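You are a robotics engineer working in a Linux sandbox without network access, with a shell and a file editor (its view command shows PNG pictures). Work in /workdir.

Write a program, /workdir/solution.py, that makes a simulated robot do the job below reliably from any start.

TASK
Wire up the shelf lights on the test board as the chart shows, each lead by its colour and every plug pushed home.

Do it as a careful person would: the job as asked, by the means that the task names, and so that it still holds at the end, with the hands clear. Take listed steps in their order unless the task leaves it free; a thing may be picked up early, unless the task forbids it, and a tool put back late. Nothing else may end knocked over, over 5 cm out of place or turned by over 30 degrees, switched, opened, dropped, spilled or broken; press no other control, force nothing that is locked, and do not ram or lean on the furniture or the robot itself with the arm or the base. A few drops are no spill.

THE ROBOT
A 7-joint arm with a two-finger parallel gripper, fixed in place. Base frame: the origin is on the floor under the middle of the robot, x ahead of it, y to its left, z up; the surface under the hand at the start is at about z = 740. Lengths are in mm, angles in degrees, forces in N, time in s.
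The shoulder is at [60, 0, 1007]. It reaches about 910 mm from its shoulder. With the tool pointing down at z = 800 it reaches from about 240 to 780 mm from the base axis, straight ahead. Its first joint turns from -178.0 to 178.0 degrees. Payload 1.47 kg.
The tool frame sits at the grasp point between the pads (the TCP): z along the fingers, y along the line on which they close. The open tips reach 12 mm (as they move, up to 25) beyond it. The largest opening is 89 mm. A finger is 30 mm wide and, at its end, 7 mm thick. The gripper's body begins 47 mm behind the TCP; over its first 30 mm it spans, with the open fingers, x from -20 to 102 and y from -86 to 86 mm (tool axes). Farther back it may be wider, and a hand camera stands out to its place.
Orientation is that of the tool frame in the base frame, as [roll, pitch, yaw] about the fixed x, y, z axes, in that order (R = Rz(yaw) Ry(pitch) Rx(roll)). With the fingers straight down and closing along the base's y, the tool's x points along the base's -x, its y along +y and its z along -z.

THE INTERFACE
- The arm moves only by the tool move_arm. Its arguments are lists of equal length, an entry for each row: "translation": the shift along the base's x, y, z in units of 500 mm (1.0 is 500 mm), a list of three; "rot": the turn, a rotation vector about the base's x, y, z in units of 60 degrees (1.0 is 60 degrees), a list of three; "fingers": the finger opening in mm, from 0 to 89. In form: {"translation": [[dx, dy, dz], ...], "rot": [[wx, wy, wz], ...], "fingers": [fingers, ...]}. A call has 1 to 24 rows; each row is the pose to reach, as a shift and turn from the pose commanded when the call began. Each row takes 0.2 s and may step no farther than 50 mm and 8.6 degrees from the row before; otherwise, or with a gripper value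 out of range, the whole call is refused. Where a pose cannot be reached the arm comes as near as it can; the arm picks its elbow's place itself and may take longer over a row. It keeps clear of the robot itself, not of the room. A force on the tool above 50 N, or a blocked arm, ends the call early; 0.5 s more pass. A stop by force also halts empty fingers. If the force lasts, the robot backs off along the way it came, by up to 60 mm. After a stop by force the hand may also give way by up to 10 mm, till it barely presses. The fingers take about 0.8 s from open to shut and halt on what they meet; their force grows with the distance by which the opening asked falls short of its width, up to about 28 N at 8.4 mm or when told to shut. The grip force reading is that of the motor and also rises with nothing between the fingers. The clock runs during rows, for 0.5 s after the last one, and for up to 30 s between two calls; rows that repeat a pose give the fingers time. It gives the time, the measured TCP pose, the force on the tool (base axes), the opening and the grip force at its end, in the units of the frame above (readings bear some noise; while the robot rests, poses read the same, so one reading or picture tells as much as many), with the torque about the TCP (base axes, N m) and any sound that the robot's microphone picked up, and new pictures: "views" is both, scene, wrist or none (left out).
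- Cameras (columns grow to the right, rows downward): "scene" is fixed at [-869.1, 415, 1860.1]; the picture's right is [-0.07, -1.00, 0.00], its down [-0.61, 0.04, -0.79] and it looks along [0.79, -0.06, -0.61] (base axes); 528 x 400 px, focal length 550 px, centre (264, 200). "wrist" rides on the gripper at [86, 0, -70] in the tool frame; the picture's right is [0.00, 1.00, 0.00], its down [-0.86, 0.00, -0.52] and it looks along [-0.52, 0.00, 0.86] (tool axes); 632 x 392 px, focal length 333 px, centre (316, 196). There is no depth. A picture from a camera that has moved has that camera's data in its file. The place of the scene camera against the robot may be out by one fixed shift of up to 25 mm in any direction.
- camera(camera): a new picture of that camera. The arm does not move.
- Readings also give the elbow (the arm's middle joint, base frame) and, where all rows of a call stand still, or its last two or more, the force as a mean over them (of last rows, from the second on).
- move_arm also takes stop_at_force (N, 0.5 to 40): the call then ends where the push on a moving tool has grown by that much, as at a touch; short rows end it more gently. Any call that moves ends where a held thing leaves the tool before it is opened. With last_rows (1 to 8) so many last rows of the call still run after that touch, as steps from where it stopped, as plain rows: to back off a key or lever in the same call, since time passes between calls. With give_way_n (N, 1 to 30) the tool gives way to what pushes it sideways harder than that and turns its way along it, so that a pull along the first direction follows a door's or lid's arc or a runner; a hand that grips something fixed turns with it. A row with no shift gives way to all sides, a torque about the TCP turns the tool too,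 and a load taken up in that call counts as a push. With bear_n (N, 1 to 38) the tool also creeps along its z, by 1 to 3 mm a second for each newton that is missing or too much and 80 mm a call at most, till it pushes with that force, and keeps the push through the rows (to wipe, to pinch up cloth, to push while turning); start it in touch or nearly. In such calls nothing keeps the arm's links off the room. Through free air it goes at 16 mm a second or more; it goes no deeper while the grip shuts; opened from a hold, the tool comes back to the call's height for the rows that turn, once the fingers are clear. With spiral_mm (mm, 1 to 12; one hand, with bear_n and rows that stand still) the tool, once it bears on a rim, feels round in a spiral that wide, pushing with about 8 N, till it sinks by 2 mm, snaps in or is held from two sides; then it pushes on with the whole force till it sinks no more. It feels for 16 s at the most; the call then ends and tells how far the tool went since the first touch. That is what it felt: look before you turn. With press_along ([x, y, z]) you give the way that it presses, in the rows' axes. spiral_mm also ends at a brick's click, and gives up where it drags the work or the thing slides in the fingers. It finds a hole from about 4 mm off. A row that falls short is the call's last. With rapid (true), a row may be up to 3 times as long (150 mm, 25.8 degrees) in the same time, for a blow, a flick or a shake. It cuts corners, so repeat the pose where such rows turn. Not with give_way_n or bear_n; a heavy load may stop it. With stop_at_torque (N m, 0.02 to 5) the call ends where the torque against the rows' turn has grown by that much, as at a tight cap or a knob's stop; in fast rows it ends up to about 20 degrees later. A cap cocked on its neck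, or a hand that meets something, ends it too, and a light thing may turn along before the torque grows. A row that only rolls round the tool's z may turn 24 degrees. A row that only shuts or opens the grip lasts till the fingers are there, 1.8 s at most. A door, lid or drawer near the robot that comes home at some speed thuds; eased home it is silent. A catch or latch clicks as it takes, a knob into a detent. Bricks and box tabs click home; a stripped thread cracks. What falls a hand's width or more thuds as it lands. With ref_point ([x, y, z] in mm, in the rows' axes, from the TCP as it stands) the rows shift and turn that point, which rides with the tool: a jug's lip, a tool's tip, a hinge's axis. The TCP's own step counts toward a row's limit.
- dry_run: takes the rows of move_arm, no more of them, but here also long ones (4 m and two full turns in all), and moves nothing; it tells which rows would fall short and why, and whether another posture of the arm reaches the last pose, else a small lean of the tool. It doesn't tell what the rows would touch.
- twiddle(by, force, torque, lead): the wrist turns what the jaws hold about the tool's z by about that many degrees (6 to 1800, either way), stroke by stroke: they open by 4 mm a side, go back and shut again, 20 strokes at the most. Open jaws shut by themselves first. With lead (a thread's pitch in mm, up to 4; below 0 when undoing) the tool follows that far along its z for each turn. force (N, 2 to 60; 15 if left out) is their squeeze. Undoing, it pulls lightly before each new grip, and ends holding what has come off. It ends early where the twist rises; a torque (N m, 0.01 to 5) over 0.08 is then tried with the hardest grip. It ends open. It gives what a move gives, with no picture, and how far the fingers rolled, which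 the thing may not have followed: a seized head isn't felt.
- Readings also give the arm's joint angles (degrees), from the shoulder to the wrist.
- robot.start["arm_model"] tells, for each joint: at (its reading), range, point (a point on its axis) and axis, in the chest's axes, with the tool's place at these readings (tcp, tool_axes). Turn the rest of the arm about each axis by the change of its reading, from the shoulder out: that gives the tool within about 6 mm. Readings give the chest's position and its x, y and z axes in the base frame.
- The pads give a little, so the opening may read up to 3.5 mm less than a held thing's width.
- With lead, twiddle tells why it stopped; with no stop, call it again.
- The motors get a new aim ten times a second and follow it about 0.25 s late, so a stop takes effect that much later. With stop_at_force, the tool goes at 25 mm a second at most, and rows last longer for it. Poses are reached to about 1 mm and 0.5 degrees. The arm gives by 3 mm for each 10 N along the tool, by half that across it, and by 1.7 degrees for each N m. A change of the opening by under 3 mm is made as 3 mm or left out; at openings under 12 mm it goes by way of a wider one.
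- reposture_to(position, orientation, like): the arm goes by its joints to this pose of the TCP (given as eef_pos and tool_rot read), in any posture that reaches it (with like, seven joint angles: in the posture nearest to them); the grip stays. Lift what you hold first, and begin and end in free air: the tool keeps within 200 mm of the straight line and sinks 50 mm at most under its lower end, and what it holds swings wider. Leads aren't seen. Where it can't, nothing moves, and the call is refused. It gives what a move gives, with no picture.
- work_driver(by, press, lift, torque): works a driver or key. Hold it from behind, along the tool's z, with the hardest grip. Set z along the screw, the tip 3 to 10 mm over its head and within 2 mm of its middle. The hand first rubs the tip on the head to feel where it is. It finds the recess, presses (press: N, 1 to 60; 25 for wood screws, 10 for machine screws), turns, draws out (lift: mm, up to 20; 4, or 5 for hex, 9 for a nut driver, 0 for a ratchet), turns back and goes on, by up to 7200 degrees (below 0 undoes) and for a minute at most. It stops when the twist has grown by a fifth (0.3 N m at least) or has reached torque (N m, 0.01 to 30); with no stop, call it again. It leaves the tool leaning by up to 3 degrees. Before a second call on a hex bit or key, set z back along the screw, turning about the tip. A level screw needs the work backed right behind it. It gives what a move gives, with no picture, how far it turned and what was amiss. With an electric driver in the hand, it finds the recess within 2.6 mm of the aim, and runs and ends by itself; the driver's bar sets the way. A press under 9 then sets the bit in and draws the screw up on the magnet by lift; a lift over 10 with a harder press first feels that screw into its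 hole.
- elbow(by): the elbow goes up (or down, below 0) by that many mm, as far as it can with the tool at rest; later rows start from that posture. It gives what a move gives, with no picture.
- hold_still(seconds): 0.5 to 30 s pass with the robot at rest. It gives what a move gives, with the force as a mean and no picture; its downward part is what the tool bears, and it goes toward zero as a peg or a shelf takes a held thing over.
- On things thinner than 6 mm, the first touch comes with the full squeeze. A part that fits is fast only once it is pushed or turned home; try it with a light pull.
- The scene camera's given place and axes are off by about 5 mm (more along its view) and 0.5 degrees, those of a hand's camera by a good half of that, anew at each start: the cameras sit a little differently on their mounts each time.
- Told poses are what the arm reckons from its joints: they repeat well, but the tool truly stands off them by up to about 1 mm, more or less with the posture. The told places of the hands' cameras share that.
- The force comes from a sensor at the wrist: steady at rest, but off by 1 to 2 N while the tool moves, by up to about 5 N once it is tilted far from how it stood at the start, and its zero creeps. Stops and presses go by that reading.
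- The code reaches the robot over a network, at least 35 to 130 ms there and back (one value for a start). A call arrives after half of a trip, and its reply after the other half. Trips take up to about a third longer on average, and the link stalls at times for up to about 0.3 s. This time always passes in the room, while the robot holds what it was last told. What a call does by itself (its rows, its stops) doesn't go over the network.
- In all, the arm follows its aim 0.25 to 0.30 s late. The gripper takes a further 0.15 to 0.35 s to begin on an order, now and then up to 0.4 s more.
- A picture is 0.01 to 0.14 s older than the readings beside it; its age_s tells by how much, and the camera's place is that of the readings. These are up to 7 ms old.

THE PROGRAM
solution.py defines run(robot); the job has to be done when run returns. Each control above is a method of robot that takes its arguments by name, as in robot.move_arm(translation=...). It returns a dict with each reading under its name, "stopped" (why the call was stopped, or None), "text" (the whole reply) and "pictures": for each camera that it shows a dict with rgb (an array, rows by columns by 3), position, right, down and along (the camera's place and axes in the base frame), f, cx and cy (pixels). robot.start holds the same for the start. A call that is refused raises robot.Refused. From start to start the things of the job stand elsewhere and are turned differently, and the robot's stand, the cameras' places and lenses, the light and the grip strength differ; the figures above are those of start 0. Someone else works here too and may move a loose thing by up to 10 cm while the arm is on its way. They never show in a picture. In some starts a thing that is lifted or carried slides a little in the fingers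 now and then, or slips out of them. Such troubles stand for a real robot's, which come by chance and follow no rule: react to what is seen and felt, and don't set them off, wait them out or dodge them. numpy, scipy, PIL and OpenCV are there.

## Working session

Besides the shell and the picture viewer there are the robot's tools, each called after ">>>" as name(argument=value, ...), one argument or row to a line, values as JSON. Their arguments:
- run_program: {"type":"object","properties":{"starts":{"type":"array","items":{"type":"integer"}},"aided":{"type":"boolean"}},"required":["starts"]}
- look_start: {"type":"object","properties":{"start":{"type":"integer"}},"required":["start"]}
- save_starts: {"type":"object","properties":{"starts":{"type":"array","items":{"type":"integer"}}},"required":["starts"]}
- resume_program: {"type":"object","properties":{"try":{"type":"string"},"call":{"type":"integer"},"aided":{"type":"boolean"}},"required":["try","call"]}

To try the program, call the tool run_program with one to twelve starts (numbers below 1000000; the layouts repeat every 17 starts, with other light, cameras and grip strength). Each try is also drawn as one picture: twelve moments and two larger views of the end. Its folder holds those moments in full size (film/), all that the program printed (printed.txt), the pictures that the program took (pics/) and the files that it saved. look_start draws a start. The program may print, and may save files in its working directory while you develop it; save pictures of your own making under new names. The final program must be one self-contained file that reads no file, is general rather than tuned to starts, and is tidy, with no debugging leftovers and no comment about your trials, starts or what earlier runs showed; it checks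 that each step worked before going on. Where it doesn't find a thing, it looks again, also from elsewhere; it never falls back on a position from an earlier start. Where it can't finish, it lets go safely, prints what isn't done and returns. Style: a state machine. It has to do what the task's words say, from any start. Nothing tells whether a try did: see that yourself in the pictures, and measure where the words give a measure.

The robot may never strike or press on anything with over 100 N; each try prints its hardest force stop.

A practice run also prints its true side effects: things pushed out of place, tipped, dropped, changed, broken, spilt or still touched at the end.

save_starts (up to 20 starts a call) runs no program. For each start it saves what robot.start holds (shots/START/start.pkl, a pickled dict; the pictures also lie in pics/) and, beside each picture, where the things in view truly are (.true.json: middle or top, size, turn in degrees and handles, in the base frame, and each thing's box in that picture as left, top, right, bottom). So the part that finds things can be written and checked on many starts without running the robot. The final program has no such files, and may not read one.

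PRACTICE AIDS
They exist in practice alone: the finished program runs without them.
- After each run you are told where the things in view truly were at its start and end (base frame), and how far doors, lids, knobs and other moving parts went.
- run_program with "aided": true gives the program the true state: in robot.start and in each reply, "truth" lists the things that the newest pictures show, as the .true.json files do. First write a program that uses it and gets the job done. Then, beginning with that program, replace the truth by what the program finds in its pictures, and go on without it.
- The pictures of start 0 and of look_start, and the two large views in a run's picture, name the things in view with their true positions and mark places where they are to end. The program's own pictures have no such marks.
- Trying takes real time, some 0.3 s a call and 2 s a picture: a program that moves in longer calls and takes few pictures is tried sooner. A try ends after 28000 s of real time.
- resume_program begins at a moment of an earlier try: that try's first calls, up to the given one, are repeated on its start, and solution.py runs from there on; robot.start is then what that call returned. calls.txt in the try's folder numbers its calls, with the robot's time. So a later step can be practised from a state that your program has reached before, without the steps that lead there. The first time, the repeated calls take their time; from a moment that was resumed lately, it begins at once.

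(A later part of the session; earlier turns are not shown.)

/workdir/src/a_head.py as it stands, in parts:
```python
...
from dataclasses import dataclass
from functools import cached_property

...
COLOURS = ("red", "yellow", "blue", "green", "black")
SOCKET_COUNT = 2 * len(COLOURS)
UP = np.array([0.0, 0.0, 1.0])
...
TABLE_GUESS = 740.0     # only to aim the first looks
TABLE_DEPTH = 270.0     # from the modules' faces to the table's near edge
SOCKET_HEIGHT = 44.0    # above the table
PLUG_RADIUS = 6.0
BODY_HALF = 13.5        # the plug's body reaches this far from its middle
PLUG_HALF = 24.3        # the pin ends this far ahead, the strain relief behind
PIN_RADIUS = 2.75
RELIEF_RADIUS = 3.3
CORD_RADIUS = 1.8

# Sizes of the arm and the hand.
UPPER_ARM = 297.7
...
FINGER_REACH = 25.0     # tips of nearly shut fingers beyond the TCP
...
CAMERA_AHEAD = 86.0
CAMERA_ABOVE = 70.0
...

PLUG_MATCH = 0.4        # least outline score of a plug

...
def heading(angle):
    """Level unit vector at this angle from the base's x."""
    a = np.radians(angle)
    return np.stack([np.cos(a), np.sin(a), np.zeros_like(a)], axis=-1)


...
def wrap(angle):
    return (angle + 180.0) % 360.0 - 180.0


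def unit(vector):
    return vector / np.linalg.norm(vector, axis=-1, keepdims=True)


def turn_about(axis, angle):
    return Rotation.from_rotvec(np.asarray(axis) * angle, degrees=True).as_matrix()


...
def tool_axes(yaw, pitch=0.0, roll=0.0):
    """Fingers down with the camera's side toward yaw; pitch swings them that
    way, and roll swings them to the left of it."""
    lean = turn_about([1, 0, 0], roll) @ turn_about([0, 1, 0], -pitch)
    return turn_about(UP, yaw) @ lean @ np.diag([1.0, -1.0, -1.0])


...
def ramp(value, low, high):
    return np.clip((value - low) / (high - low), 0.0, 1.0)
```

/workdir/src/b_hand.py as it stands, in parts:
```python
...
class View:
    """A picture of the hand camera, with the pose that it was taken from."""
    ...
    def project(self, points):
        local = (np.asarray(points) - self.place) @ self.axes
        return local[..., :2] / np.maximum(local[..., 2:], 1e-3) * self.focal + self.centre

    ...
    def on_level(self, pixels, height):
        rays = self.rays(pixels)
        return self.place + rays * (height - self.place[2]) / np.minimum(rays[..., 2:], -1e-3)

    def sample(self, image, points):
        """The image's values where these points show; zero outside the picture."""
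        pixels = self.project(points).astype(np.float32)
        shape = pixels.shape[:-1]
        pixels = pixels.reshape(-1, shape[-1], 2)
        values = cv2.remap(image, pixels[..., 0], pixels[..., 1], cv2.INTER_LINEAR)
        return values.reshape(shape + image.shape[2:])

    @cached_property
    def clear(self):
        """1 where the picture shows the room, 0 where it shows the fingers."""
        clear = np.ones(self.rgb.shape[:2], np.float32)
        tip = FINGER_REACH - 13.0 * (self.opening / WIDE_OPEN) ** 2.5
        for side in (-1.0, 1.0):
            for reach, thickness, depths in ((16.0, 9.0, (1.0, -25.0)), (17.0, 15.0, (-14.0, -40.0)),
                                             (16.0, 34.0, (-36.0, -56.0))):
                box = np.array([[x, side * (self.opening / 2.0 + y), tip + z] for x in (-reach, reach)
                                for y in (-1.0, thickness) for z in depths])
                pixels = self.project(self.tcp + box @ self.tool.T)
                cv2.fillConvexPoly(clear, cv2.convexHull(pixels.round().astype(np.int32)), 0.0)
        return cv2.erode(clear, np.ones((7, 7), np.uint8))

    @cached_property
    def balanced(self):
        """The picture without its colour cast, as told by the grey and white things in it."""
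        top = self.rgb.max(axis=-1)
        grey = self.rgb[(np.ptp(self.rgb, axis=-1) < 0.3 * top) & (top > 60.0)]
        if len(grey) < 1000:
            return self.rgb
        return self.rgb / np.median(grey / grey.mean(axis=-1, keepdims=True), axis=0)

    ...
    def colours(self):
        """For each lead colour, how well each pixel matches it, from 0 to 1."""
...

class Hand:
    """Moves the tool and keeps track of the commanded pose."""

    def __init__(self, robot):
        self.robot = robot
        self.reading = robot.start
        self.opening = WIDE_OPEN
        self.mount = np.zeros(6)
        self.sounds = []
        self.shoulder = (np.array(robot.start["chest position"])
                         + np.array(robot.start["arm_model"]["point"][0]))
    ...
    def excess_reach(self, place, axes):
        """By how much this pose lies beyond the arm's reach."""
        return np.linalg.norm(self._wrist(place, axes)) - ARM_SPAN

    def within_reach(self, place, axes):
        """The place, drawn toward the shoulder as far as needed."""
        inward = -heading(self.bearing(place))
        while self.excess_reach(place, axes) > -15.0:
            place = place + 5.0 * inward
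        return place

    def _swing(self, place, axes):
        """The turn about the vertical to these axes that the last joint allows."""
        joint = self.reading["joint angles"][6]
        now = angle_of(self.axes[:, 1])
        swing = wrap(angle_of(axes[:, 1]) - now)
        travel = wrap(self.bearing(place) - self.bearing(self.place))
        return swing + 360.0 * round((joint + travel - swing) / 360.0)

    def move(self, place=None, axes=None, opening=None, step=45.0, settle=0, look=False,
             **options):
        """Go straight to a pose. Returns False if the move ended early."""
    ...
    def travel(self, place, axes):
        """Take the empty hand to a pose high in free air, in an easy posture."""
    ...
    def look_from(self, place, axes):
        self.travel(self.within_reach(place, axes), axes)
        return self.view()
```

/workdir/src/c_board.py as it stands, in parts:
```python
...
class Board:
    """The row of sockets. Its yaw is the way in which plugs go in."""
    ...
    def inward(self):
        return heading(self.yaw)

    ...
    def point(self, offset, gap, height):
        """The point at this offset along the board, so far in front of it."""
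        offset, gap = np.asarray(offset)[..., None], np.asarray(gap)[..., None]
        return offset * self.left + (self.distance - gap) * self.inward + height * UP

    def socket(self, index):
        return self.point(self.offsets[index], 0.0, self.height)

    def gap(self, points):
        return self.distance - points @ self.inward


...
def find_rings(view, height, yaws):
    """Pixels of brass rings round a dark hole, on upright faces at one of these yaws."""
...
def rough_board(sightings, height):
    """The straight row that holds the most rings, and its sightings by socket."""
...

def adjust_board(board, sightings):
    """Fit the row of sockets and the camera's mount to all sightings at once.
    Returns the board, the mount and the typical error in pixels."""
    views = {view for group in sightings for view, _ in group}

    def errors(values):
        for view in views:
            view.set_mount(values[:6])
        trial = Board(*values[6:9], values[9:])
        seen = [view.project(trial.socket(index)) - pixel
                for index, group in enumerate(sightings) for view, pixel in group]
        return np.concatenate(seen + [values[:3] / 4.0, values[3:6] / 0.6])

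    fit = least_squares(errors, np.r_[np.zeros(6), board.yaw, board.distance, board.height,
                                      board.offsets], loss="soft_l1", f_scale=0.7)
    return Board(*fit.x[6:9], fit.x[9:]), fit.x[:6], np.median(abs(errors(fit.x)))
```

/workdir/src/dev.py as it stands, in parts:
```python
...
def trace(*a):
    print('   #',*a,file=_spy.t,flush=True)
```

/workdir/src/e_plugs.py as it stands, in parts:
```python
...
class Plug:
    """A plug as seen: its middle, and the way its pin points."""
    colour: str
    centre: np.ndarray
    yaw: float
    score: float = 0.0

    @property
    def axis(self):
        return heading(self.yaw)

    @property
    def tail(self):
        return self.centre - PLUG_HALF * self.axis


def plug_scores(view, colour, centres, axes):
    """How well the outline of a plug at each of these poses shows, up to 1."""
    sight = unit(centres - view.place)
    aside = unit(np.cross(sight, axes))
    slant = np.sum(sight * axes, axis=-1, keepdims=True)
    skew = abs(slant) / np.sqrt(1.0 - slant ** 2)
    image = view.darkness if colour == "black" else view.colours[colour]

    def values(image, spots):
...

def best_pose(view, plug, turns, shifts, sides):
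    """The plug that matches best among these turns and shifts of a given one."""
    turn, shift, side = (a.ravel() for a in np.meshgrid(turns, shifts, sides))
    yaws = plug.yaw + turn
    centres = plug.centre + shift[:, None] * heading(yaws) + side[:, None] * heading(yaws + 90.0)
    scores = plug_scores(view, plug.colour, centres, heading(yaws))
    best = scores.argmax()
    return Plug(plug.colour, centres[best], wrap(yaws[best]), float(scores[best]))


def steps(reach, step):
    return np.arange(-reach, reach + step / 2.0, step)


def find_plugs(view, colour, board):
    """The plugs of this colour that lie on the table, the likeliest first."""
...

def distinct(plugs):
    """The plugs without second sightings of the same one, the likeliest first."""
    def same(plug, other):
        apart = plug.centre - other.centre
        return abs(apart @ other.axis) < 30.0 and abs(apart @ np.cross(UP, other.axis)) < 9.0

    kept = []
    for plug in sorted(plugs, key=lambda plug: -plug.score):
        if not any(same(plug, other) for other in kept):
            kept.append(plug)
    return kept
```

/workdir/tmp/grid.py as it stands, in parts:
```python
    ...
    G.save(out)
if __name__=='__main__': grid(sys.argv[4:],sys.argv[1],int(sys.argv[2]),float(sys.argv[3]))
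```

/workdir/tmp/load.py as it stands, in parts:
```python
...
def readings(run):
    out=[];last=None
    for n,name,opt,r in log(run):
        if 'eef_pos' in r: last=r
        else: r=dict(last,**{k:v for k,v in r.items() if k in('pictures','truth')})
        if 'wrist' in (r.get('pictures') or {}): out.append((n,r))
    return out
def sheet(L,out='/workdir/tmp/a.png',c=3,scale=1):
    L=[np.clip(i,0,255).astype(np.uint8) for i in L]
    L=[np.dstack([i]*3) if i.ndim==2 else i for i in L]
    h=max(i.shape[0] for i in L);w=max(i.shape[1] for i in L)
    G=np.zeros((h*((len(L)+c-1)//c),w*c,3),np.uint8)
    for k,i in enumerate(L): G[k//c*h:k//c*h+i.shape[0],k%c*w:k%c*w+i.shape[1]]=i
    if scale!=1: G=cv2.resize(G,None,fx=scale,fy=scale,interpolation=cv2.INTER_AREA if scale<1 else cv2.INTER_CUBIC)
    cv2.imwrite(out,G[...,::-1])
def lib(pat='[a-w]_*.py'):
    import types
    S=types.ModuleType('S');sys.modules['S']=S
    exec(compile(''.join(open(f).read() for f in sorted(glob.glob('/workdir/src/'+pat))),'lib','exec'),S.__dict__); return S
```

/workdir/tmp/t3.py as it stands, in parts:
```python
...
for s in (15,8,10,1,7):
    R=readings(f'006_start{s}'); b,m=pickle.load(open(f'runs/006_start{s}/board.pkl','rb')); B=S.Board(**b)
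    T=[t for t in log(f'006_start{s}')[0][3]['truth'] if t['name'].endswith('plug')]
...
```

View /workdir/tmp/a.png

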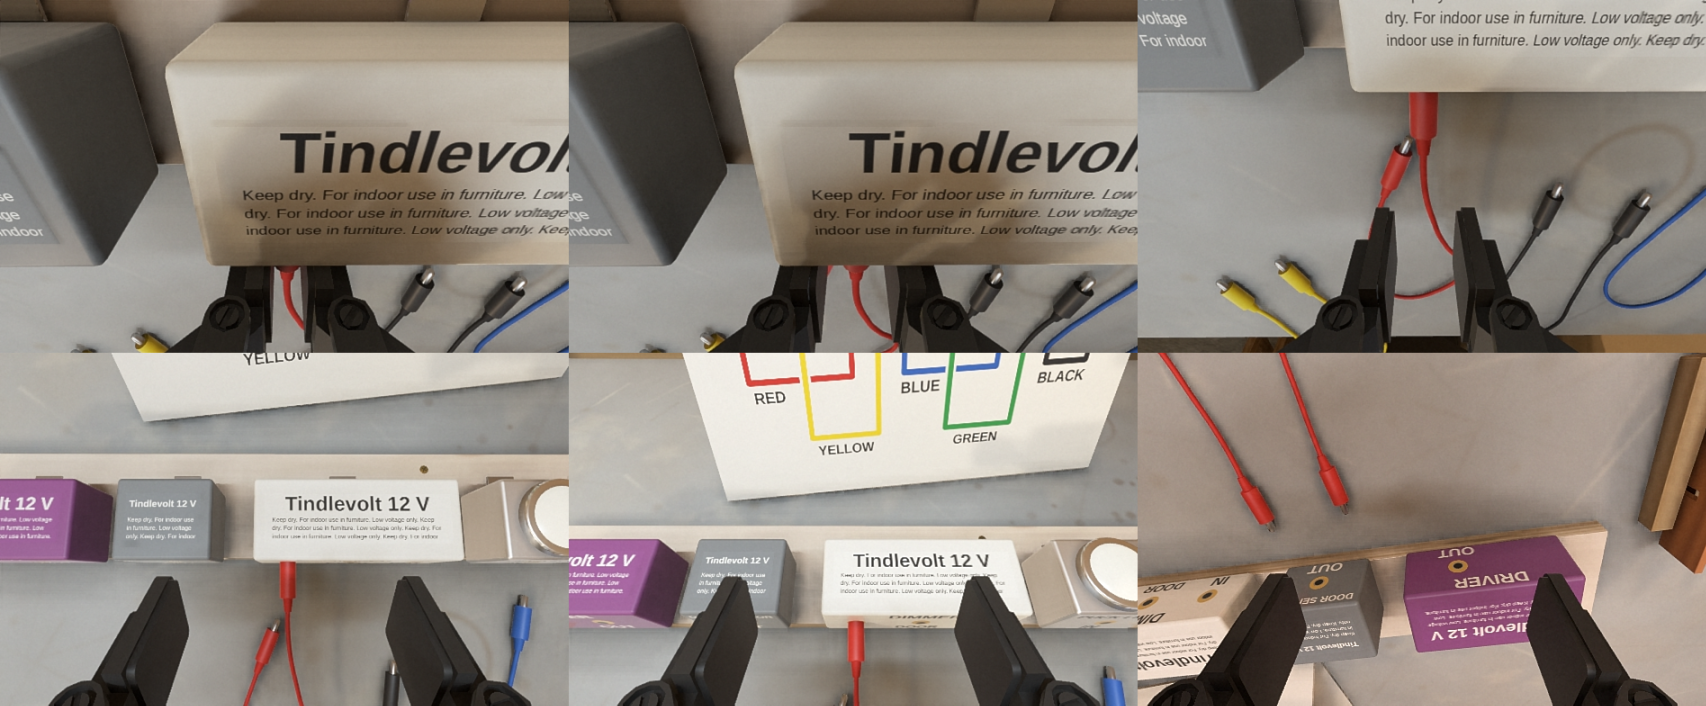

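```bash
cd /workdir
cat > build.sh <<'E'
#!/bin/bash
cd /workdir
if [ "$1" = final ]; then cat src/[a-w]_*.py | grep -v '# dev$' > solution.py; python - <<'P'
s=open('/workdir/solution.py').read().rstrip()+'\n';open('/workdir/solution.py','w').write(s)
P
else cat src/[a-w]_*.py src/dev.py > solution.py; fi
python -m py_compile solution.py && wc -l solution.py
E
chmod +x build.sh
python - <<'E'
s=open('src/e_plugs.py').read()
old=s[s.index('def plug_scores'):s.index('def best_pose')]
new='''def plug_scores(view, colour, centres, axes, seated=False):
    """How well the outline of a plug at each of these poses shows, up to 1."""
    sight = unit(centres - view.place)
    aside = unit(np.cross(sight, axes))
    slant = np.sum(sight * axes, axis=-1, keepdims=True)
    skew = abs(slant) / np.sqrt(1.0 - slant ** 2)
    shade = view.darkness if colour == "black" else view.colours[colour]

    def values(image, alongs, asides):
        spots = [centres + a * axes + b * aside for a in alongs for b in asides]
        return view.sample(image, np.stack(spots, axis=-2))

    def edge(inside, outside):
        contrast = np.tanh(2.0 * (values(shade, *inside) - values(shade, *outside)))
        return (contrast * values(view.clear, *outside)).mean(axis=-1)

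    def sides(alongs, inner, outer):
        return [edge((alongs, [way * inner]), (alongs, [way * outer])) for way in (-1.0, 1.0)]

    def end(along, asides, way):
        step = way * (1.4 + 0.8 * skew)
        return edge(([along - step], asides), ([along + step], asides))

    body = (-10.0, -5.0, 0.0) if seated else (-10.0, -5.0, 0.0, 5.0, 10.0)
    root = BODY_HALF + skew * np.where(slant < 0.0, -PIN_RADIUS, PLUG_RADIUS)
    flanks = sides(body, 4.6, 7.6)
    neck = np.mean(sides([-18.0 - 4.0 * skew - k for k in (0.0, 2.5, 5.0)], 1.0, 5.0), axis=0)
    ends = [end(-BODY_HALF - 3.3 * skew, (-5.0, 5.0), -1.0)]
    if not seated:
        ends += [end(root, (-1.0, 0.0, 1.0), 1.0), end(BODY_HALF + 4.0 * skew, (-4.5, 4.5), 1.0)]
    fill = values(view.colours[colour], body, (-4.0, -2.0, 2.0, 4.0)).mean(axis=-1)
    if colour != "black" or seated:
        return np.mean(flanks + ends + [neck], axis=0) * ramp(fill, 0.1, 0.5)

    # A shadow is as dark as a black body, so the bright pin has to show as well.
    pin = [root + k for k in (2.0, 3.5, 5.0)]
    glint = np.min([values(shade, pin, [b]) for b in (-1.2, 0.0, 1.2)], axis=0)
    shine = np.min([np.tanh(2.0 * (values(shade, pin, [b]) - glint)).mean(axis=-1)
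                    for b in (-4.2, 4.2)], axis=0)
    tint = values(view.tint, body, (-7.0, -3.0, 3.0, 7.0)).mean(axis=-1)
    outline = np.mean([np.max(flanks, axis=0), np.mean(flanks, axis=0), neck, shine] + ends, axis=0)
    return outline * ramp(np.min(ends, axis=0), -0.8, 0.8) * ramp(fill, 0.1, 0.4) * ramp(tint, 0.4, 0.15)


'''
s=s.replace(old,new)
s=s.replace('''def best_pose(view, plug, turns, shifts, sides):''','''def best_pose(view, plug, turns, shifts, sides, seated=False):''').replace("centres, heading(yaws))","centres, heading(yaws), seated)")
s=s.replace('''    score: float = 0.0
''','''    score: float = 0.0
    view: View = None
''').replace("float(scores[best]))","float(scores[best]), view)")
s=s.replace('''def distinct(plugs):''','''def seated_plug(view, colour, board, index):
    """The best match for a plug of this colour in this socket."""
    plug = Plug(colour, board.socket(index) - (SEATED_GAP + 5.0) * board.inward, board.yaw)
    return best_pose(view, plug, steps(6.0, 3.0), steps(9.0, 0.3), steps(2.5, 0.5), seated=True)


def distinct(plugs):''')
open('src/e_plugs.py','w').write(s)

s=open('src/a_head.py').read()
s=s.replace("PLUG_MATCH = 0.4 ","PLUG_MATCH = 0.6 ").replace("CORD_RADIUS = 1.8\n","CORD_RADIUS = 1.8\nSEATED_GAP = 13.0       # from the face to the middle of a plug that is home\n")
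s=s.replace("from functools","from enum import Enum, auto\nfrom functools")
open('src/a_head.py','w').write(s)

s=open('src/b_hand.py').read()
s=s.replace('''

class Hand:''','''
    @cached_property
    def cords(self):
        """How well each pixel matches a lead of any colour; broad shadows don't."""
        light = cv2.GaussianBlur(self.balanced.max(axis=-1) * (1.0 - self.tint), None, 0.8)
        size = int(7.0 * self.focal / max(self.place[2] - TABLE_GUESS, 100.0)) | 1
        ground = cv2.morphologyEx(light, cv2.MORPH_CLOSE,
                                  cv2.getStructuringElement(cv2.MORPH_ELLIPSE, (size, size)))
        thin = ramp(light / (ground + 1.0), 0.7, 0.5) * self.colours["black"]
        return np.maximum(thin, self.tint).astype(np.float32)


class Hand:''')
open('src/b_hand.py','w').write(s)

s=open('src/c_board.py').read()
s=s.replace('''def adjust_board(board, sightings):
    """Fit the row of sockets and the camera's mount to all sightings at once.
''','''def adjust_board(board, sightings):
    """Fit the row of sockets, at its known height, and the camera's mount to all sightings.
''').replace("trial = Board(*values[6:9], values[9:])","trial = Board(*values[6:8], board.height, values[8:])")
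s=s.replace('''np.r_[np.zeros(6), board.yaw, board.distance, board.height,
                                      board.offsets], loss="soft_l1", f_scale=0.7)
    return Board(*fit.x[6:9], fit.x[9:]), fit.x[:6], np.median(abs(errors(fit.x)))''','''np.r_[np.zeros(6), board.yaw, board.distance, board.offsets],
                        loss="soft_l1", f_scale=0.7)
    return Board(*fit.x[6:8], board.height, fit.x[8:]), fit.x[:6], np.median(abs(errors(fit.x)))''')
open('src/c_board.py','w').write(s)
E
cat > src/f_table.py <<'E'
# --------------------------------------------------------------------------
# What lies on the table
# --------------------------------------------------------------------------

class TableMap:
    """The table in front of the board, as seen from above."""

    CELL = 2.0

    def __init__(self, board, views):
        offsets = np.arange(board.offsets[-1] - 100.0, board.offsets[0] + 100.0, self.CELL)
        gaps = np.arange(15.0, TABLE_DEPTH - 10.0, self.CELL)
        self.points = board.point(*np.meshgrid(offsets, gaps), board.table + CORD_RADIUS)
        nearness = [(view.sample(view.clear, self.points) > 0.99)
                    / np.linalg.norm(self.points - view.place, axis=-1) for view in views]
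        things = [view.sample(np.maximum(view.tint, view.colours["black"]), self.points) for view in views]
        bare = (np.choose(np.argmax(nearness, axis=0), things) < 0.5) & (np.max(nearness, axis=0) > 0.0)
        room = cv2.distanceTransform(np.pad(bare, 1).astype(np.uint8), cv2.DIST_L2, 5)
        self.room = self.CELL * room[1:-1, 1:-1]

    def bare_spot(self, near, room):
        """A spot near this point that has this much room round it, or nearly."""
        cost = np.linalg.norm(self.points - near, axis=-1) + 30.0 * np.maximum(room - self.room, 0.0)
        return self.points[np.unravel_index(cost.argmin(), cost.shape)]


def clutter(view, centre, yaw, alongs, asides):
    """About how many mm of cord lie in this patch round a point."""
    along, aside = (a.reshape(-1, 1) for a in np.meshgrid(alongs, asides))
    points = centre + along * heading(yaw) + aside * heading(yaw + 90.0)
    return float(view.sample(view.cords, points[None]).sum()) / (2.0 * CORD_RADIUS)


def hindrance(plug):
    """About how many mm of cord lie where the fingers have to go for this plug."""
    beside = np.r_[-18.0:-8.0, 9.0:19.0]
    return clutter(plug.view, plug.centre - 3.0 * UP, plug.yaw, np.arange(-20.0, 14.0), beside)


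E
cat > src/g_job.py <<'E'
# --------------------------------------------------------------------------
# The job
# --------------------------------------------------------------------------

class State(Enum):
    FIND_BOARD = auto()
    MEASURE_BOARD = auto()
    READ_CHART = auto()
    SURVEY = auto()
    APPROACH = auto()
    GRIP = auto()
    CARRY = auto()
    INSERT = auto()
    RELEASE = auto()
    FINISH = auto()
    END = auto()


class Job:
    """The state machine. Each state is the method of its name and returns the next state."""

    def __init__(self, robot):
        self.hand = Hand(robot)
        self.board = None
        self.sightings = []
        self.chart = None
        self.seated = set()
        self.plug = None
        self.socket = None
        self.rounds = 0

    def run(self):
        state = State.FIND_BOARD
        while state is not State.END:
            trace(state.name)  # dev
            state = getattr(self, state.name.lower())()

    def outward_gaze(self, place, wanted):
        """A way to look from the robot's side, as near to the wanted one as the last joint allows."""
        bearing = self.hand.bearing(place)
        off = wrap(wanted - bearing)
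        return bearing + np.copysign(max(abs(off), 25.0), off)

    def look_at_sockets(self, offset, skew=None):
        hand, board = self.hand, self.board
        camera = board.point(offset, 135.0, board.height + 170.0)
        if skew is None:
            gaze = self.outward_gaze(camera + CAMERA_AHEAD * board.inward, board.yaw)
        else:
            gaze = hand.bearing(camera) + skew
        view = hand.look_from(camera + CAMERA_AHEAD * heading(gaze) - CAMERA_ABOVE * UP,
                              tool_axes(gaze + 180.0))
        return [(view, pixel) for pixel in find_rings(view, board.height, [board.yaw])]

    def overview(self):
        board = self.board
        stations = board.middle + np.array([260.0, 0.0, -260.0])
        if self.hand.place @ board.left < board.middle:
            stations = stations[::-1]
        return [self.hand.look_from(board.point(offset, 75.0, board.table + 200.0), tool_axes(board.yaw))
                for offset in stations]

    def find_board(self):
        hand = self.hand
        height = TABLE_GUESS + SOCKET_HEIGHT
        side = np.sign(hand.reading["joint angles"][6])
        seen = []
        for bearing in hand.bearing(hand.place) + np.array([0.0, 30.0, -30.0, 60.0, -60.0]):
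            place = hand.shoulder + 400.0 * heading(bearing)
            place[2] = TABLE_GUESS + 290.0
            view = hand.look_from(place, tool_axes(bearing + side * 30.0 + 180.0))
            seen += [(view, pixel) for pixel in find_rings(view, height, bearing + steps(60.0, 30.0))]
            self.board, groups = rough_board(seen, height)
            if len(groups) >= 4:
                break
        stations = []
        while True:
            offsets = self.board.offsets
            wanted = list(offsets) + list((offsets[1:] + offsets[:-1]) / 2.0)
            if len(offsets) < SOCKET_COUNT:
                wanted += [offsets[0] + 70.0, offsets[-1] - 70.0]
            wanted = [offset for offset in wanted if all(abs(offset - done) > 105.0 for done in stations)]
            if not wanted:
                break
            stations.append(min(wanted, key=lambda offset: abs(offset - hand.place @ self.board.left)))
            self.sightings += self.look_at_sockets(stations[-1])
            self.board, _ = rough_board(seen + self.sightings, height)
        side = np.sign(hand.reading["joint angles"][6])
        ahead = np.clip(hand.shoulder @ self.board.left, offsets[-1] + 150.0, offsets[0] - 150.0)
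        for way in (side, -side):
            self.sightings += self.look_at_sockets(ahead - way * 70.0, way * 65.0)
        self.board, self.groups = rough_board(self.sightings, height)
        self.board, hand.mount, error = adjust_board(self.board, self.groups)
        return State.READ_CHART

    def read_chart(self):
        board = self.board
        place = board.point(board.middle, 70.0, board.table + 350.0)
        view = self.hand.look_from(place, tool_axes(self.outward_gaze(place, board.yaw) + 180.0, -30.0))
        self.chart = read_chart(view, board)
        trace(self.chart)  # dev
        return State.MEASURE_BOARD if self.chart else State.FINISH

    def measure_board(self):
        hand, board = self.hand, self.board
        near = board.point(board.middle, 120.0, board.table)
        view = hand.look_from(board.point(board.middle, 75.0, board.table + 200.0), tool_axes(board.yaw))
        spot = TableMap(board, [view]).bare_spot(near, 32.0)
        hand.move(spot + 100.0 * UP, opening=22.0)
        hand.move(spot + (FINGER_REACH + 14.0) * UP, settle=1)
        hand.move(spot + (FINGER_REACH - 14.0) * UP, stop_at_force=3.0)
        board.height = hand.place[2] - FINGER_REACH + SOCKET_HEIGHT
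        hand.move(spot + 200.0 * UP)
        self.board, hand.mount, error = adjust_board(board, self.groups)
        trace(np.round([self.board.yaw, self.board.distance, self.board.height], 2), np.round(self.board.offsets, 1), [len(g) for g in self.groups], np.round(hand.mount, 2), round(error, 2))  # dev
        _pickle.dump((self.board.__dict__, hand.mount), open('board.pkl', 'wb'))  # dev
        return State.SURVEY

    def loose_plugs(self, view, colour):
        board = self.board
        hidden = [view.on_level(view.project(board.socket(index) - SEATED_GAP * board.inward),
                                board.table + PLUG_RADIUS) for index in self.seated
                  if self.chart[index] == colour]
        return [plug for plug in find_plugs(view, colour, board)
                if all(np.linalg.norm(plug.centre - spot) > 20.0 for spot in hidden)]

    def survey(self):
        board = self.board
        self.rounds += 1
        views = self.overview()
        for index in self.seated:
            view = min(views, key=lambda view: np.linalg.norm(view.place - board.socket(index)))
            plug = seated_plug(view, self.chart[index], board, index)
            trace('seated', index, round(plug.score, 2), round(board.gap(plug.centre), 1))  # dev
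        if len(self.seated) == SOCKET_COUNT or self.rounds > 14:
            return State.FINISH
        choices = []
        for colour in COLOURS:
            sockets = [index for index in range(SOCKET_COUNT)
                       if self.chart[index] == colour and index not in self.seated]
            if not sockets:
                continue
            plugs = distinct([plug for view in views for plug in self.loose_plugs(view, colour)])[:len(sockets)]
            plugs.sort(key=lambda plug: -plug.centre @ board.left)
            trace(colour, [(int(p.centre @ board.left - board.middle), int(board.gap(p.centre)), int(wrap(p.yaw - board.yaw)), round(p.score, 2), int(hindrance(p))) for p in plugs])  # dev
            for (rank, plug), (order, index) in itertools.product(enumerate(plugs), enumerate(sockets)):
                cost = 10.0 * hindrance(plug) + 200.0 * self.fails.get(colour, 0) + 5.0 * COLOURS.index(colour)
                if len(plugs) == 2:
                    partner = plugs[1 - rank]
                    stretch = np.linalg.norm(board.socket(index) - 40.0 * board.inward - partner.tail)
                    past = (board.socket(index) - plug.centre) @ board.left * (1.0 if rank else -1.0)
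                    cost += 50.0 + 30.0 * (rank != order) + max(stretch - 320.0, 0.0) + 0.5 * max(past - 30.0, 0.0)
                choices.append((cost, plug, index))
        if not choices:
            return State.FINISH
        _, self.plug, self.socket = min(choices, key=lambda choice: choice[0])
        return State.APPROACH

    fails = {}

    def failed(self):
        self.fails[self.plug.colour] = self.fails.get(self.plug.colour, 0) + 1
        hand = self.hand
        hand.move(opening=22.0)
        hand.move(hand.within_reach(np.r_[hand.place[:2], self.board.table + 150.0], hand.axes))
        return State.SURVEY

    def approach(self):
        hand, board, plug = self.hand, self.board, self.plug
        axes = tool_axes(plug.yaw)
        above = plug.centre - 25.0 * plug.axis
        hand.travel(hand.within_reach(above + 190.0 * UP, axes), axes)
        hand.move(hand.within_reach(above + 100.0 * UP, axes), axes, 60.0, settle=1, look=True)
        plugs = self.loose_plugs(hand.view(), plug.colour)
        plugs = [other for other in plugs if np.linalg.norm(other.centre - plug.centre) < 20.0]
        if not plugs:
            return self.failed()
        self.plug = plugs[0]
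        trace(plug.colour, self.socket, np.round(self.plug.centre, 1), round(self.plug.yaw, 1), round(self.plug.score, 2), int(hindrance(self.plug)))  # dev
        return State.GRIP

    def grip(self):
        hand, board, plug = self.hand, self.board, self.plug
        pinch = plug.centre - 4.0 * plug.axis
        depth = FINGER_REACH - PLUG_RADIUS + 1.5
        for lean in np.arange(0.0, 20.0):
            axes = turn_about(heading(hand.bearing(pinch) - 90.0), lean) @ tool_axes(plug.yaw)
            if hand.excess_reach(pinch - depth * axes[:, 2], axes) < -5.0:
                break
        place = pinch - depth * axes[:, 2]
        hand.move(place + 30.0 * UP, axes, 21.0, settle=2)
        hand.move(place + 17.0 * UP, settle=1)
        hand.move(place - 5.0 * UP, stop_at_force=3.0)
        trace('lean', lean, 'touch', round(hand.place[2] - FINGER_REACH - board.table, 1))  # dev
        hand.move(np.r_[place[:2], hand.place[2] + 1.2])
        hand.move(opening=0.0, look=True)
        self.held = (hand.axes.T @ (plug.centre - hand.place), hand.axes.T @ plug.axis)
        if not 11.0 < hand.width < 13.5:
            return self.failed()
        return State.CARRY

    def pose_at_socket(self, gap, rise=0.0):
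        hand, board = self.hand, self.board
        centre, axis = self.held
        level = tool_axes(board.yaw, -np.degrees(np.arcsin(axis[2])) * -1.0)
        side = np.sign(wrap(hand.bearing(board.socket(self.socket)) - board.yaw))
        for roll in np.arange(0.0, 40.0):
            axes = turn_about(board.inward, side * roll) @ level
            if hand.excess_reach(board.socket(self.socket) - axes @ centre, axes) < -5.0:
                break
        return board.socket(self.socket) - gap * board.inward + rise * UP - axes @ centre, axes

    def carry(self):
        hand = self.hand
        hand.move(hand.within_reach(hand.place + 56.0 * UP, hand.axes), step=20.0)
        hand.move(*self.pose_at_socket(55.0, 18.0), step=25.0)
        hand.move(*self.pose_at_socket(50.0), step=20.0, settle=1, look=True)
        if hand.width < 11.0:
            return self.failed()
        return State.INSERT

    def insert(self):
        hand, board = self.hand, self.board
        hand.move(*self.pose_at_socket(PLUG_HALF + 4.0), step=15.0, settle=1)
        hand.sounds.clear()
        hand.move(settle=2, bear_n=30.0, spiral_mm=4.0, press_along=board.inward.tolist())
        centre = hand.place + hand.axes @ self.held[0]
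        trace('in', self.socket, np.round([board.gap(centre), centre @ board.left - board.offsets[self.socket], centre[2] - board.height], 1), hand.sounds)  # dev
        if any("snap" in sound for sound in hand.sounds):
            self.seated.add(self.socket)
        else:
            self.fails[self.plug.colour] = self.fails.get(self.plug.colour, 0) + 1
        return State.RELEASE

    def release(self):
        hand = self.hand
        hand.move(opening=22.0)
        hand.move(hand.place - 4.0 * self.board.inward - 25.0 * hand.axes[:, 2])
        axes = tool_axes(self.board.yaw)
        hand.move(hand.within_reach(hand.place - 30.0 * self.board.inward + 90.0 * UP, axes), axes)
        return State.SURVEY

    def finish(self):
        print("seated", sorted(self.seated), "rounds", self.rounds)
        return State.END


def run(robot):
    Job(robot).run()


E
python - <<'E'
import sys;sys.path.insert(0,'/workdir/tmp')
from load import *
S=lib()
for p in (10,): 
    a=S.tool_axes(0,p); ax=a.T@np.array([1,0,0.]); print(ax, np.degrees(np.arcsin(ax[2])), a[:,2])
print(S.tool_axes(0,0,10)[:,2], (S.turn_about(S.heading(-90),10)@S.tool_axes(0))[:,2], (S.turn_about([1,0,0],10)@S.tool_axes(0))[:,2])
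E
python tmp/t3.py | tail -4; ./build.sh dev
```

```text
[0.98480775 0.         0.17364818] 10.0 [ 0.17364818  0.         -0.98480775]
[ 0.          0.17364818 -0.98480775] [ 1.73648178e-01  1.06328842e-17 -9.84807753e-01] [ 0.          0.17364818 -0.98480775]
('yellow', False) 12 [-0.91 -0.3  -0.42  0.9 ] [0.81 0.53 1.26 0.1 ] min [0.61 0.77 0.92]
('yellow', True) 11 [-1.25 -0.4   0.09  0.95] [0.77 0.54 0.51 0.01] min [0.92 0.94 0.94]
black 3 [(0.65, 10, 4, 296, 266, 75), (0.63, 7, 4, 244, 380, 206), (0.62, 7, 4, 326, 132, 9)]
miss [(15, 1, 'black', 414, 69), (7, 4, 'black', 311, 141)] 0.6671133041381836
949 solution.py
```

>>> run_program(
  starts=[0,8,10],
  aided=true,
)

```text
start 0: the program ran to its end; ended at 424 s after 262 calls; force stops 0; side effects: none; picture: runs/007_start0/film.png
truly, at the start (base frame, mm): red lead middle [304.0, 298.0, 742.0]; red plug middle [374.0, 388.0, 746.0], turned -54.0 degrees; red plug middle [412.0, 336.0, 746.0], turned -54.0 degrees; yellow lead middle [163.0, 288.0, 739.0]; yellow plug middle [172.0, 401.0, 746.0], turned -21.0 degrees; yellow plug middle [231.0, 379.0, 746.0], turned -21.0 degrees; blue lead middle [471.0, 164.0, 742.0]; blue plug middle [548.0, 248.0, 746.0], turned -59.0 degrees; blue plug middle [581.0, 193.0, 746.0], turned -59.0 degrees; green lead middle [651.0, -1.0, 742.0]; green plug middle [703.0, 100.0, 746.0], turned -44.0 degrees; green plug middle [749.0, 56.0, 746.0], turned -44.0 degrees; black lead middle [357.0, 200.0, 742.0]; black plug middle [425.0, 292.0, 746.0], turned -53.0 degrees; black plug middle [464.0, 241.0, 746.0], turned -53.0 degrees; wiring chart middle [661.0, 574.0, 873.0], turned -38.0 degrees
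truly, at the end (base frame, mm): red lead middle [291.0, 419.0, 765.0]; red plug middle [291.0, 559.0, 784.0], turned -45.0 degrees; red plug middle [429.0, 422.0, 784.0], turned -45.0 degrees; yellow lead middle [224.0, 398.0, 756.0]; yellow plug middle [363.0, 484.0, 785.0], turned -45.0 degrees; yellow plug middle [237.0, 379.0, 746.0], turned -21.0 degrees; blue lead middle [530.0, 145.0, 744.0]; blue plug middle [550.0, 250.0, 746.0], turned -29.0 degrees; blue plug middle [626.0, 216.0, 774.0], turned -46.0 degrees; green lead middle [538.0, 161.0, 761.0]; green plug middle [565.0, 285.0, 784.0], turned -45.0 degrees; green plug middle [663.0, 182.0, 783.0], turned -44.0 degrees; black lead middle [665.0, 50.0, 765.0]; black plug middle [761.0, 89.0, 785.0], turned -44.0 degrees; black plug middle [701.0, 149.0, 785.0], turned -45.0 degrees; short divider middle [143.0, 656.0, 767.0], turned 45.0 degrees
seated [0, 2, 5, 8, 9] rounds 15

start 8: the program ran to its end; ended at 507 s after 316 calls; force stops 3, the hardest at 75 N; side effects: none; picture: runs/007_start8/film.png
truly, at the start (base frame, mm): red lead middle [400.0, 12.0, 742.0]; red plug middle [505.0, 56.0, 746.0], turned -84.0 degrees; red plug middle [512.0, -8.0, 746.0], turned -84.0 degrees; yellow lead middle [275.0, 43.0, 740.0]; yellow plug middle [359.0, 121.0, 746.0], turned -63.0 degrees; yellow plug middle [386.0, 65.0, 747.0], turned -62.0 degrees; blue lead middle [391.0, -357.0, 742.0]; blue plug middle [498.0, -319.0, 746.0], turned -87.0 degrees; blue plug middle [502.0, -383.0, 746.0], turned -87.0 degrees; green lead middle [397.0, -466.0, 742.0]; green plug middle [507.0, -495.0, 746.0], turned -121.0 degrees; green plug middle [474.0, -550.0, 746.0], turned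 -121.0 degrees; black lead middle [370.0, -256.0, 742.0]; black plug middle [460.0, -186.0, 746.0], turned -68.0 degrees; black plug middle [484.0, -245.0, 746.0], turned -68.0 degrees; wiring chart middle [820.0, -224.0, 873.0], turned -83.0 degrees
truly, at the end (base frame, mm): red lead middle [452.0, 43.0, 762.0]; red plug middle [551.0, 140.0, 784.0], turned -90.0 degrees; red plug middle [551.0, -55.0, 784.0], turned -90.0 degrees; yellow lead middle [447.0, -35.0, 763.0]; yellow plug middle [551.0, 35.0, 784.0], turned -90.0 degrees; yellow plug middle [551.0, -105.0, 785.0], turned -91.0 degrees; blue lead middle [452.0, -251.0, 760.0]; blue plug middle [551.0, -155.0, 784.0], turned -89.0 degrees; blue plug middle [551.0, -339.0, 784.0], turned -93.0 degrees; green lead middle [472.0, -356.0, 773.0]; green plug middle [551.0, -248.0, 784.0], turned -90.0 degrees; green plug middle [547.0, -395.0, 785.0], turned -74.0 degrees; black lead middle [448.0, -393.0, 753.0]; black plug middle [551.0, -440.0, 784.0], turned -91.0 degrees; black plug middle [530.0, -364.0, 747.0], turned -55.0 degrees; short divider middle [515.0, 313.0, 767.0], turned 0.0 degrees
seated [0, 1, 2, 3, 4, 5, 6, 7, 8] rounds 15

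start 10: the program ran to its end; ended at 505 s after 294 calls; force stops 5, the hardest at 61 N; side effects: none; picture: runs/007_start10/film.png
truly, at the start (base frame, mm): red lead middle [343.0, 267.0, 742.0]; red plug middle [367.0, 379.0, 746.0], turned -28.0 degrees; red plug middle [424.0, 348.0, 746.0], turned -28.0 degrees; yellow lead middle [193.0, 477.0, 742.0]; yellow plug middle [287.0, 543.0, 746.0], turned -71.0 degrees; yellow plug middle [307.0, 482.0, 746.0], turned -71.0 degrees; blue lead middle [374.0, 131.0, 737.0]; blue plug middle [438.0, 225.0, 747.0], turned -51.0 degrees; blue plug middle [478.0, 176.0, 746.0], turned -50.0 degrees; green lead middle [556.0, 30.0, 742.0]; green plug middle [652.0, 90.0, 746.0], turned -74.0 degrees; green plug middle [670.0, 29.0, 746.0], turned -74.0 degrees; black lead middle [415.0, 229.0, 744.0]; black plug middle [463.0, 321.0, 746.0], turned -54.0 degrees; black plug middle [501.0, 269.0, 746.0], turned -54.0 degrees
truly, at the end (base frame, mm): red lead middle [378.0, 496.0, 794.0]; red plug middle [326.0, 593.0, 784.0], turned -42.0 degrees; red plug middle [464.0, 457.0, 784.0], turned -45.0 degrees; yellow lead middle [373.0, 396.0, 762.0]; yellow plug middle [398.0, 519.0, 785.0], turned -46.0 degrees; yellow plug middle [496.0, 419.0, 782.0], turned -49.0 degrees; blue lead middle [526.0, 264.0, 769.0]; blue plug middle [665.0, 255.0, 784.0], turned -43.0 degrees; blue plug middle [535.0, 386.0, 784.0], turned -44.0 degrees; green lead middle [548.0, 270.0, 784.0]; green plug middle [493.0, 422.0, 751.0], turned -10.0 degrees; green plug middle [700.0, 220.0, 784.0], turned -46.0 degrees; black lead middle [706.0, 103.0, 760.0]; black plug middle [795.0, 124.0, 785.0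], turned -44.0 degrees; black plug middle [735.0, 184.0, 784.0], turned -45.0 degrees; wiring chart middle [721.0, 526.0, 873.0], turned -44.0 degrees
seated [0, 2, 3, 4, 6, 7, 8, 9] rounds 15
```

```bash
cd /workdir && cat > tmp/tr.py <<'E'
import sys,re
run=sys.argv[1]; pat=sys.argv[2] if len(sys.argv)>2 else None
out=[]
for l in open(f'/workdir/runs/{run}/trace.txt'):
    l=l.rstrip()
    if l.startswith('   #'):
        t=l[5:]
        if t.isupper() or t.startswith('seated') or re.match(r'\w+ \[',t): continue
        out.append(t)
    elif re.search(r'stopped in row \d+: (?!it sank|the force on the tool changed)|heard: (?!snap)|short|left the',l):
        out.append('!! '+l.split()[0]+' '+l[l.rindex("["):][:110])
print(' | '.join(out).replace('| lean','lean').replace('| in ','in ').replace("['heard: snap']",'SNAP\n'))
E
for s in 0 8 10; do python tmp/tr.py 007_start$s; done
```

```text
['red', 'yellow', 'red', 'yellow', 'blue', 'green', 'blue', 'green', 'black', 'black'] | [ 45.03 614.54 784.3 ] [ 190.3   85.4   -4.6  -54.6 -104.6 -197.7 -289.8 -339.8 -389.7 -474.8] [2, 4, 6, 5, 4, 5, 3, 3, 2, 2] [-1.57  0.53  0.43 -0.03  0.12  0.04] 0.08 | red 0 [373.5 387.9 746.3] 36.0 0.96 0 lean 0.0 touch 0.0 in 0 [12.7 -0.4 -0.5] SNAP
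 | green 5 [701.9 100.8 746.3] 47.0 0.96 0 lean 0.0 touch -0.1 in 5 [12.6 -0.4  0.6] SNAP
 | green 7 [734.8  62.8 746.3] -16.0 0.96 0 lean 0.0 touch 5.4 in 7 [12.1  2.5 10.4] [] | red 2 [406.2 341.  746.3] -11.0 0.96 0 lean 0.0 touch 0.0 in 2 [13.6 -0.6 -0.9] SNAP
 | yellow 1 [170.8 401.2 746.3] 69.0 0.96 0 lean 0.0 touch 0.1 in 1 [14.3 -0.5  0.3] [] | black 8 [463.7 241.5 746.3] 36.0 0.88 0 lean 0.0 touch 0.2 in 8 [12.4 -0.4  0.3] SNAP
 | black 9 [434.7 227.6 746.3] 114.0 1.0 0 lean 0.0 touch 0.1 | !! 172 [7.4, 7.4, 1.6]', 'heard: snap', 'stopped in row 3: it sank and bears again, or is held from two sides; the co in 9 [13.3 -0.4 -0.5] SNAP
 | blue 6 [601.6 220.2 746.3] 72.0 0.96 0 lean 0.0 touch 0.0 in 6 [15.  -0.1 -6.5] []
['red', 'yellow', 'red', 'yellow', 'blue', 'green', 'blue', 'green', 'black', 'black'] | [1.0000e-02 5.6449e+02 7.8420e+02] [ 139.1   34.2  -55.8 -105.8 -155.9 -248.8 -340.9 -390.9 -441.  -526. ] [2, 5, 4, 6, 3, 3, 3, 3, 3, 2] [ 1.77  2.92 -1.24 -0.38  0.14  0.01] 0.1 | red 0 [504.5  54.6 746.2] 6.0 0.96 0 lean 0.0 touch 0.0 in 0 [12.9  1.  -1. ] SNAP
 | red 2 [513.1  -8.7 746.2] -18.0 0.96 0 lean 0.0 touch 0.2 in 2 [12.7  0.9 -0.4] SNAP
 | blue 4 [ 497.6 -319.4  746.2] 4.0 0.96 0 lean 0.0 touch 0.1 in 4 [12.5  0.7 -0.9] SNAP
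 | blue 6 [ 502.7 -378.4  746.2] -45.0 0.96 0 lean 0.0 touch 0.0 in 6 [13.4  0.9  0.8] SNAP
 | green 5 [ 506.2 -495.   746.2] -31.0 0.96 0 lean 0.0 touch 0.1 in 5 [13.2  0.7 -0.2] SNAP
 | green 7 [ 469.8 -533.7  746.2] -73.0 0.96 0 lean 0.0 touch -0.1 in 7 [12.9  1.1  0.3] SNAP
 | yellow 1 [358.2 120.1 746.2] 26.0 0.96 0 lean 0.0 touch 0.0 in 1 [13.1  0.8 -1.4] SNAP
 | yellow 3 [394.6  61.2 746.2] 39.0 0.75 18 lean 0.0 touch 3.5 | !! 195 ['stopped in row 1: the held thing left the tool; the commanded pose is now the measured one'] | black 8 [ 459.1 -186.7  746.2] 23.0 0.96 37 lean 0.0 touch 3.5 in 8 [12.9  0.9  1.2] SNAP
 | black 9 [ 492.6 -254.8  746.2] 60.0 0.93 23 lean 0.0 touch 0.2 | !! 235 ['stops so far: 1, the hardest at 64 N', 'stopped in row 9: the force on the tool passed its limit at 64 N (th | !! 236 ['stops so far: 2, the hardest at 64 N', 'stopped in row 4: the force on the tool passed its limit at 60 N (th | !! 237 ['stops so far: 3, the hardest at 75 N', 'stopped in row 4: the force on the tool passed its limit at 75 N (th in 9 [ 32.8 166.3   0.7] [] | !! 241 ['stops so far: 4, the hardest at 75 N', 'stopped in row 4: the arm was blocked; the commanded pose is now the | yellow 3 [459.9  29.  746.2] 12.0 0.95 6 lean 0.0 touch 0.1 in 3 [13.6  1.   0.2] SNAP
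 | black 9 [ 527.7 -361.9  746.2] 44.0 0.79 23 lean 0.0 touch 10.5 | black 9 [ 527.5 -363.2  746.2] 37.0 0.89 22 lean 0.0 touch 8.0 | black 9 [ 530.3 -366.   746.2] 38.0 0.91 11 lean 0.0 touch 11.0
['red', 'yellow', 'red', 'yellow', 'blue', 'green', 'blue', 'green', 'black', 'black'] | [ 45.03 664.62 784.4 ] [ 189.8   84.8   -5.3  -55.3 -105.3 -198.3 -290.2 -340.3 -390.3 -475.4] [3, 4, 5, 5, 5, 4, 3, 3, 2, 2] [ 0.91 -2.55  1.73  0.34  0.09  0.08] 0.13 | red 0 [367.2 378.5 746.4] 62.0 0.96 0 lean 0.0 touch 0.1 in 0 [13.5 -0.  -0.2] SNAP
 | yellow 3 [306.  483.3 746.4] 19.0 0.96 0 lean 0.0 touch 0.0 in 3 [13.5 -0.   0.2] SNAP
 | red 2 [427.5 351.1 746.4] -8.0 0.96 0 lean 0.0 touch 0.0 in 2 [13.   0.1 -1.2] SNAP
 | black 8 [502.3 270.3 746.4] 43.0 0.71 0 lean 0.0 touch -0.3 | !! 111 [6.6, 5.9, 1.5]', 'heard: snap', 'stops so far: 1, the hardest at 57 N', 'stopped in row 3: the force on the t in 8 [12.6 -0.1  0.9] SNAP
 | black 9 [464.1 312.9 746.4] 107.0 1.0 0 lean 0.0 touch 0.1 | !! 132 [6.9, 6.9, 1.6]', 'heard: snap', 'stops so far: 1, the hardest at 57 N', 'stopped in row 3: it sank and bears  in 9 [14.6  0.3  0.3] SNAP
 | green 7 [668.9  29.3 746.4] 16.0 0.96 0 lean 0.0 touch 0.0 in 7 [13.  -0.3 -1.4] SNAP
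 | yellow 1 [294.8 559.  746.4] 98.0 0.83 19 lean 0.0 touch -0.1 in 1 [15.2  0.4  0.9] [] | blue 4 [571.8  98.  746.4] -31.0 0.95 31 lean 0.0 touch 3.3 in 4 [12.6 -0.1  0.3] SNAP
 | blue 6 [669.4 116.8 746.4] -47.0 0.96 15 lean 0.0 touch 3.3 in 6 [14.3 -0.3 -1.5] SNAP
 | green 5 [492.  422.3 746.4] 105.0 0.64 27 | !! 242 ['stops so far: 2, the hardest at 57 N', 'stopped in row 3: the force on the tool passed its limit at 50 N (th | !! 243 ['stops so far: 3, the hardest at 61 N', 'stopped in row 3: the force on the tool passed its limit at 61 N (th lean 0.0 touch 43.8 | green 5 [492.3 421.6 746.4] 105.0 0.71 31 | !! 258 ['stops so far: 4, the hardest at 61 N', 'stopped in row 2: the force on the tool passed its limit at 57 N (th lean 0.0 touch 42.8 | green 5 [492.3 421.7 746.4] 107.0 0.69 28 | !! 282 ['stops so far: 5, the hardest at 61 N', 'stopped in row 3: the force on the tool passed its limit at 50 N (th lean 0.0 touch 35.5
```

View /workdir/runs/007_start10/film.png

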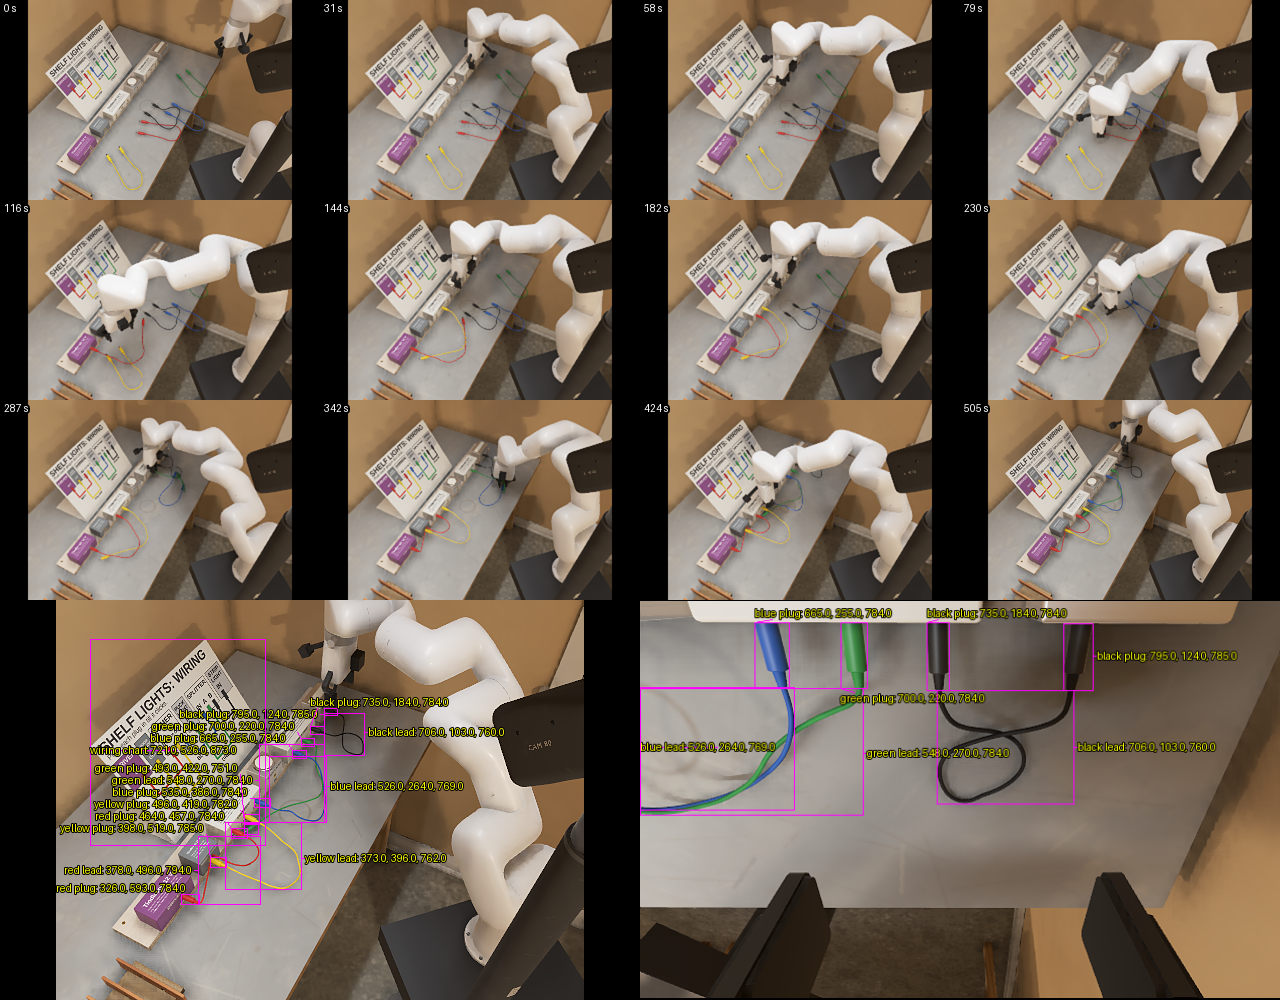

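```bash
cd /workdir && cat > tmp/mos.py <<'E'
import sys;sys.path.insert(0,'/workdir/tmp')
from load import *
S=lib()
def surveys(run):
    R=dict(readings(run));out=[];cur=None
    for l in open(f'/workdir/runs/{run}/trace.txt'):
        if l.startswith('   #'):
            t=l[5:].strip()
            if t.isupper(): 
                cur=[] if t=='SURVEY' else None
                if cur is not None: out.append(cur)
        elif cur is not None and int(l.split()[0]) in R: cur.append((int(l.split()[0]),R[int(l.split()[0])]))
    return out
def mosaic(B,views,res=1.5,h=15):
    g=B.point(*np.meshgrid(np.arange(B.offsets[0]+110,B.offsets[-1]-90,-res),np.arange(-15,290,res)),B.table+h)
    near=[(v.sample(v.clear,g)>.5)/np.linalg.norm(g-v.place,axis=-1)+1e-6*(v.sample(np.ones_like(v.clear),g)) for v in views]
    ims=np.array([v.sample(v.balanced*140/np.median(v.rgb[:200]),g) for v in views]);k=np.argmax(near,0)
    return np.take_along_axis(ims,k[None,...,None],0)[0].clip(0,255).astype(np.uint8)
if __name__=='__main__':
    L=[]
    for a in sys.argv[1:]:
        run,*sel=a.split(':')
        b,m=pickle.load(open(f'/workdir/runs/{run}/board.pkl','rb'));B=S.Board(**b);SV=surveys(run)
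        for k in (eval('np.r_['+sel[0].replace('~',':')+']') if sel else range(len(SV))):
            if k>=len(SV) or not SV[k]: continue
            im=mosaic(B,[S.View(r,m) for n,r in SV[k][:3]]);cv2.putText(im,f'{run[9:]}:{k} c{SV[k][0][0]}',(3,195),0,.5,(255,0,255),1);L.append(im)
    sheet(L,c=3)
E
python tmp/mos.py 007_start10:0~12 007_start0:0~9
```

```text
(no output)
```

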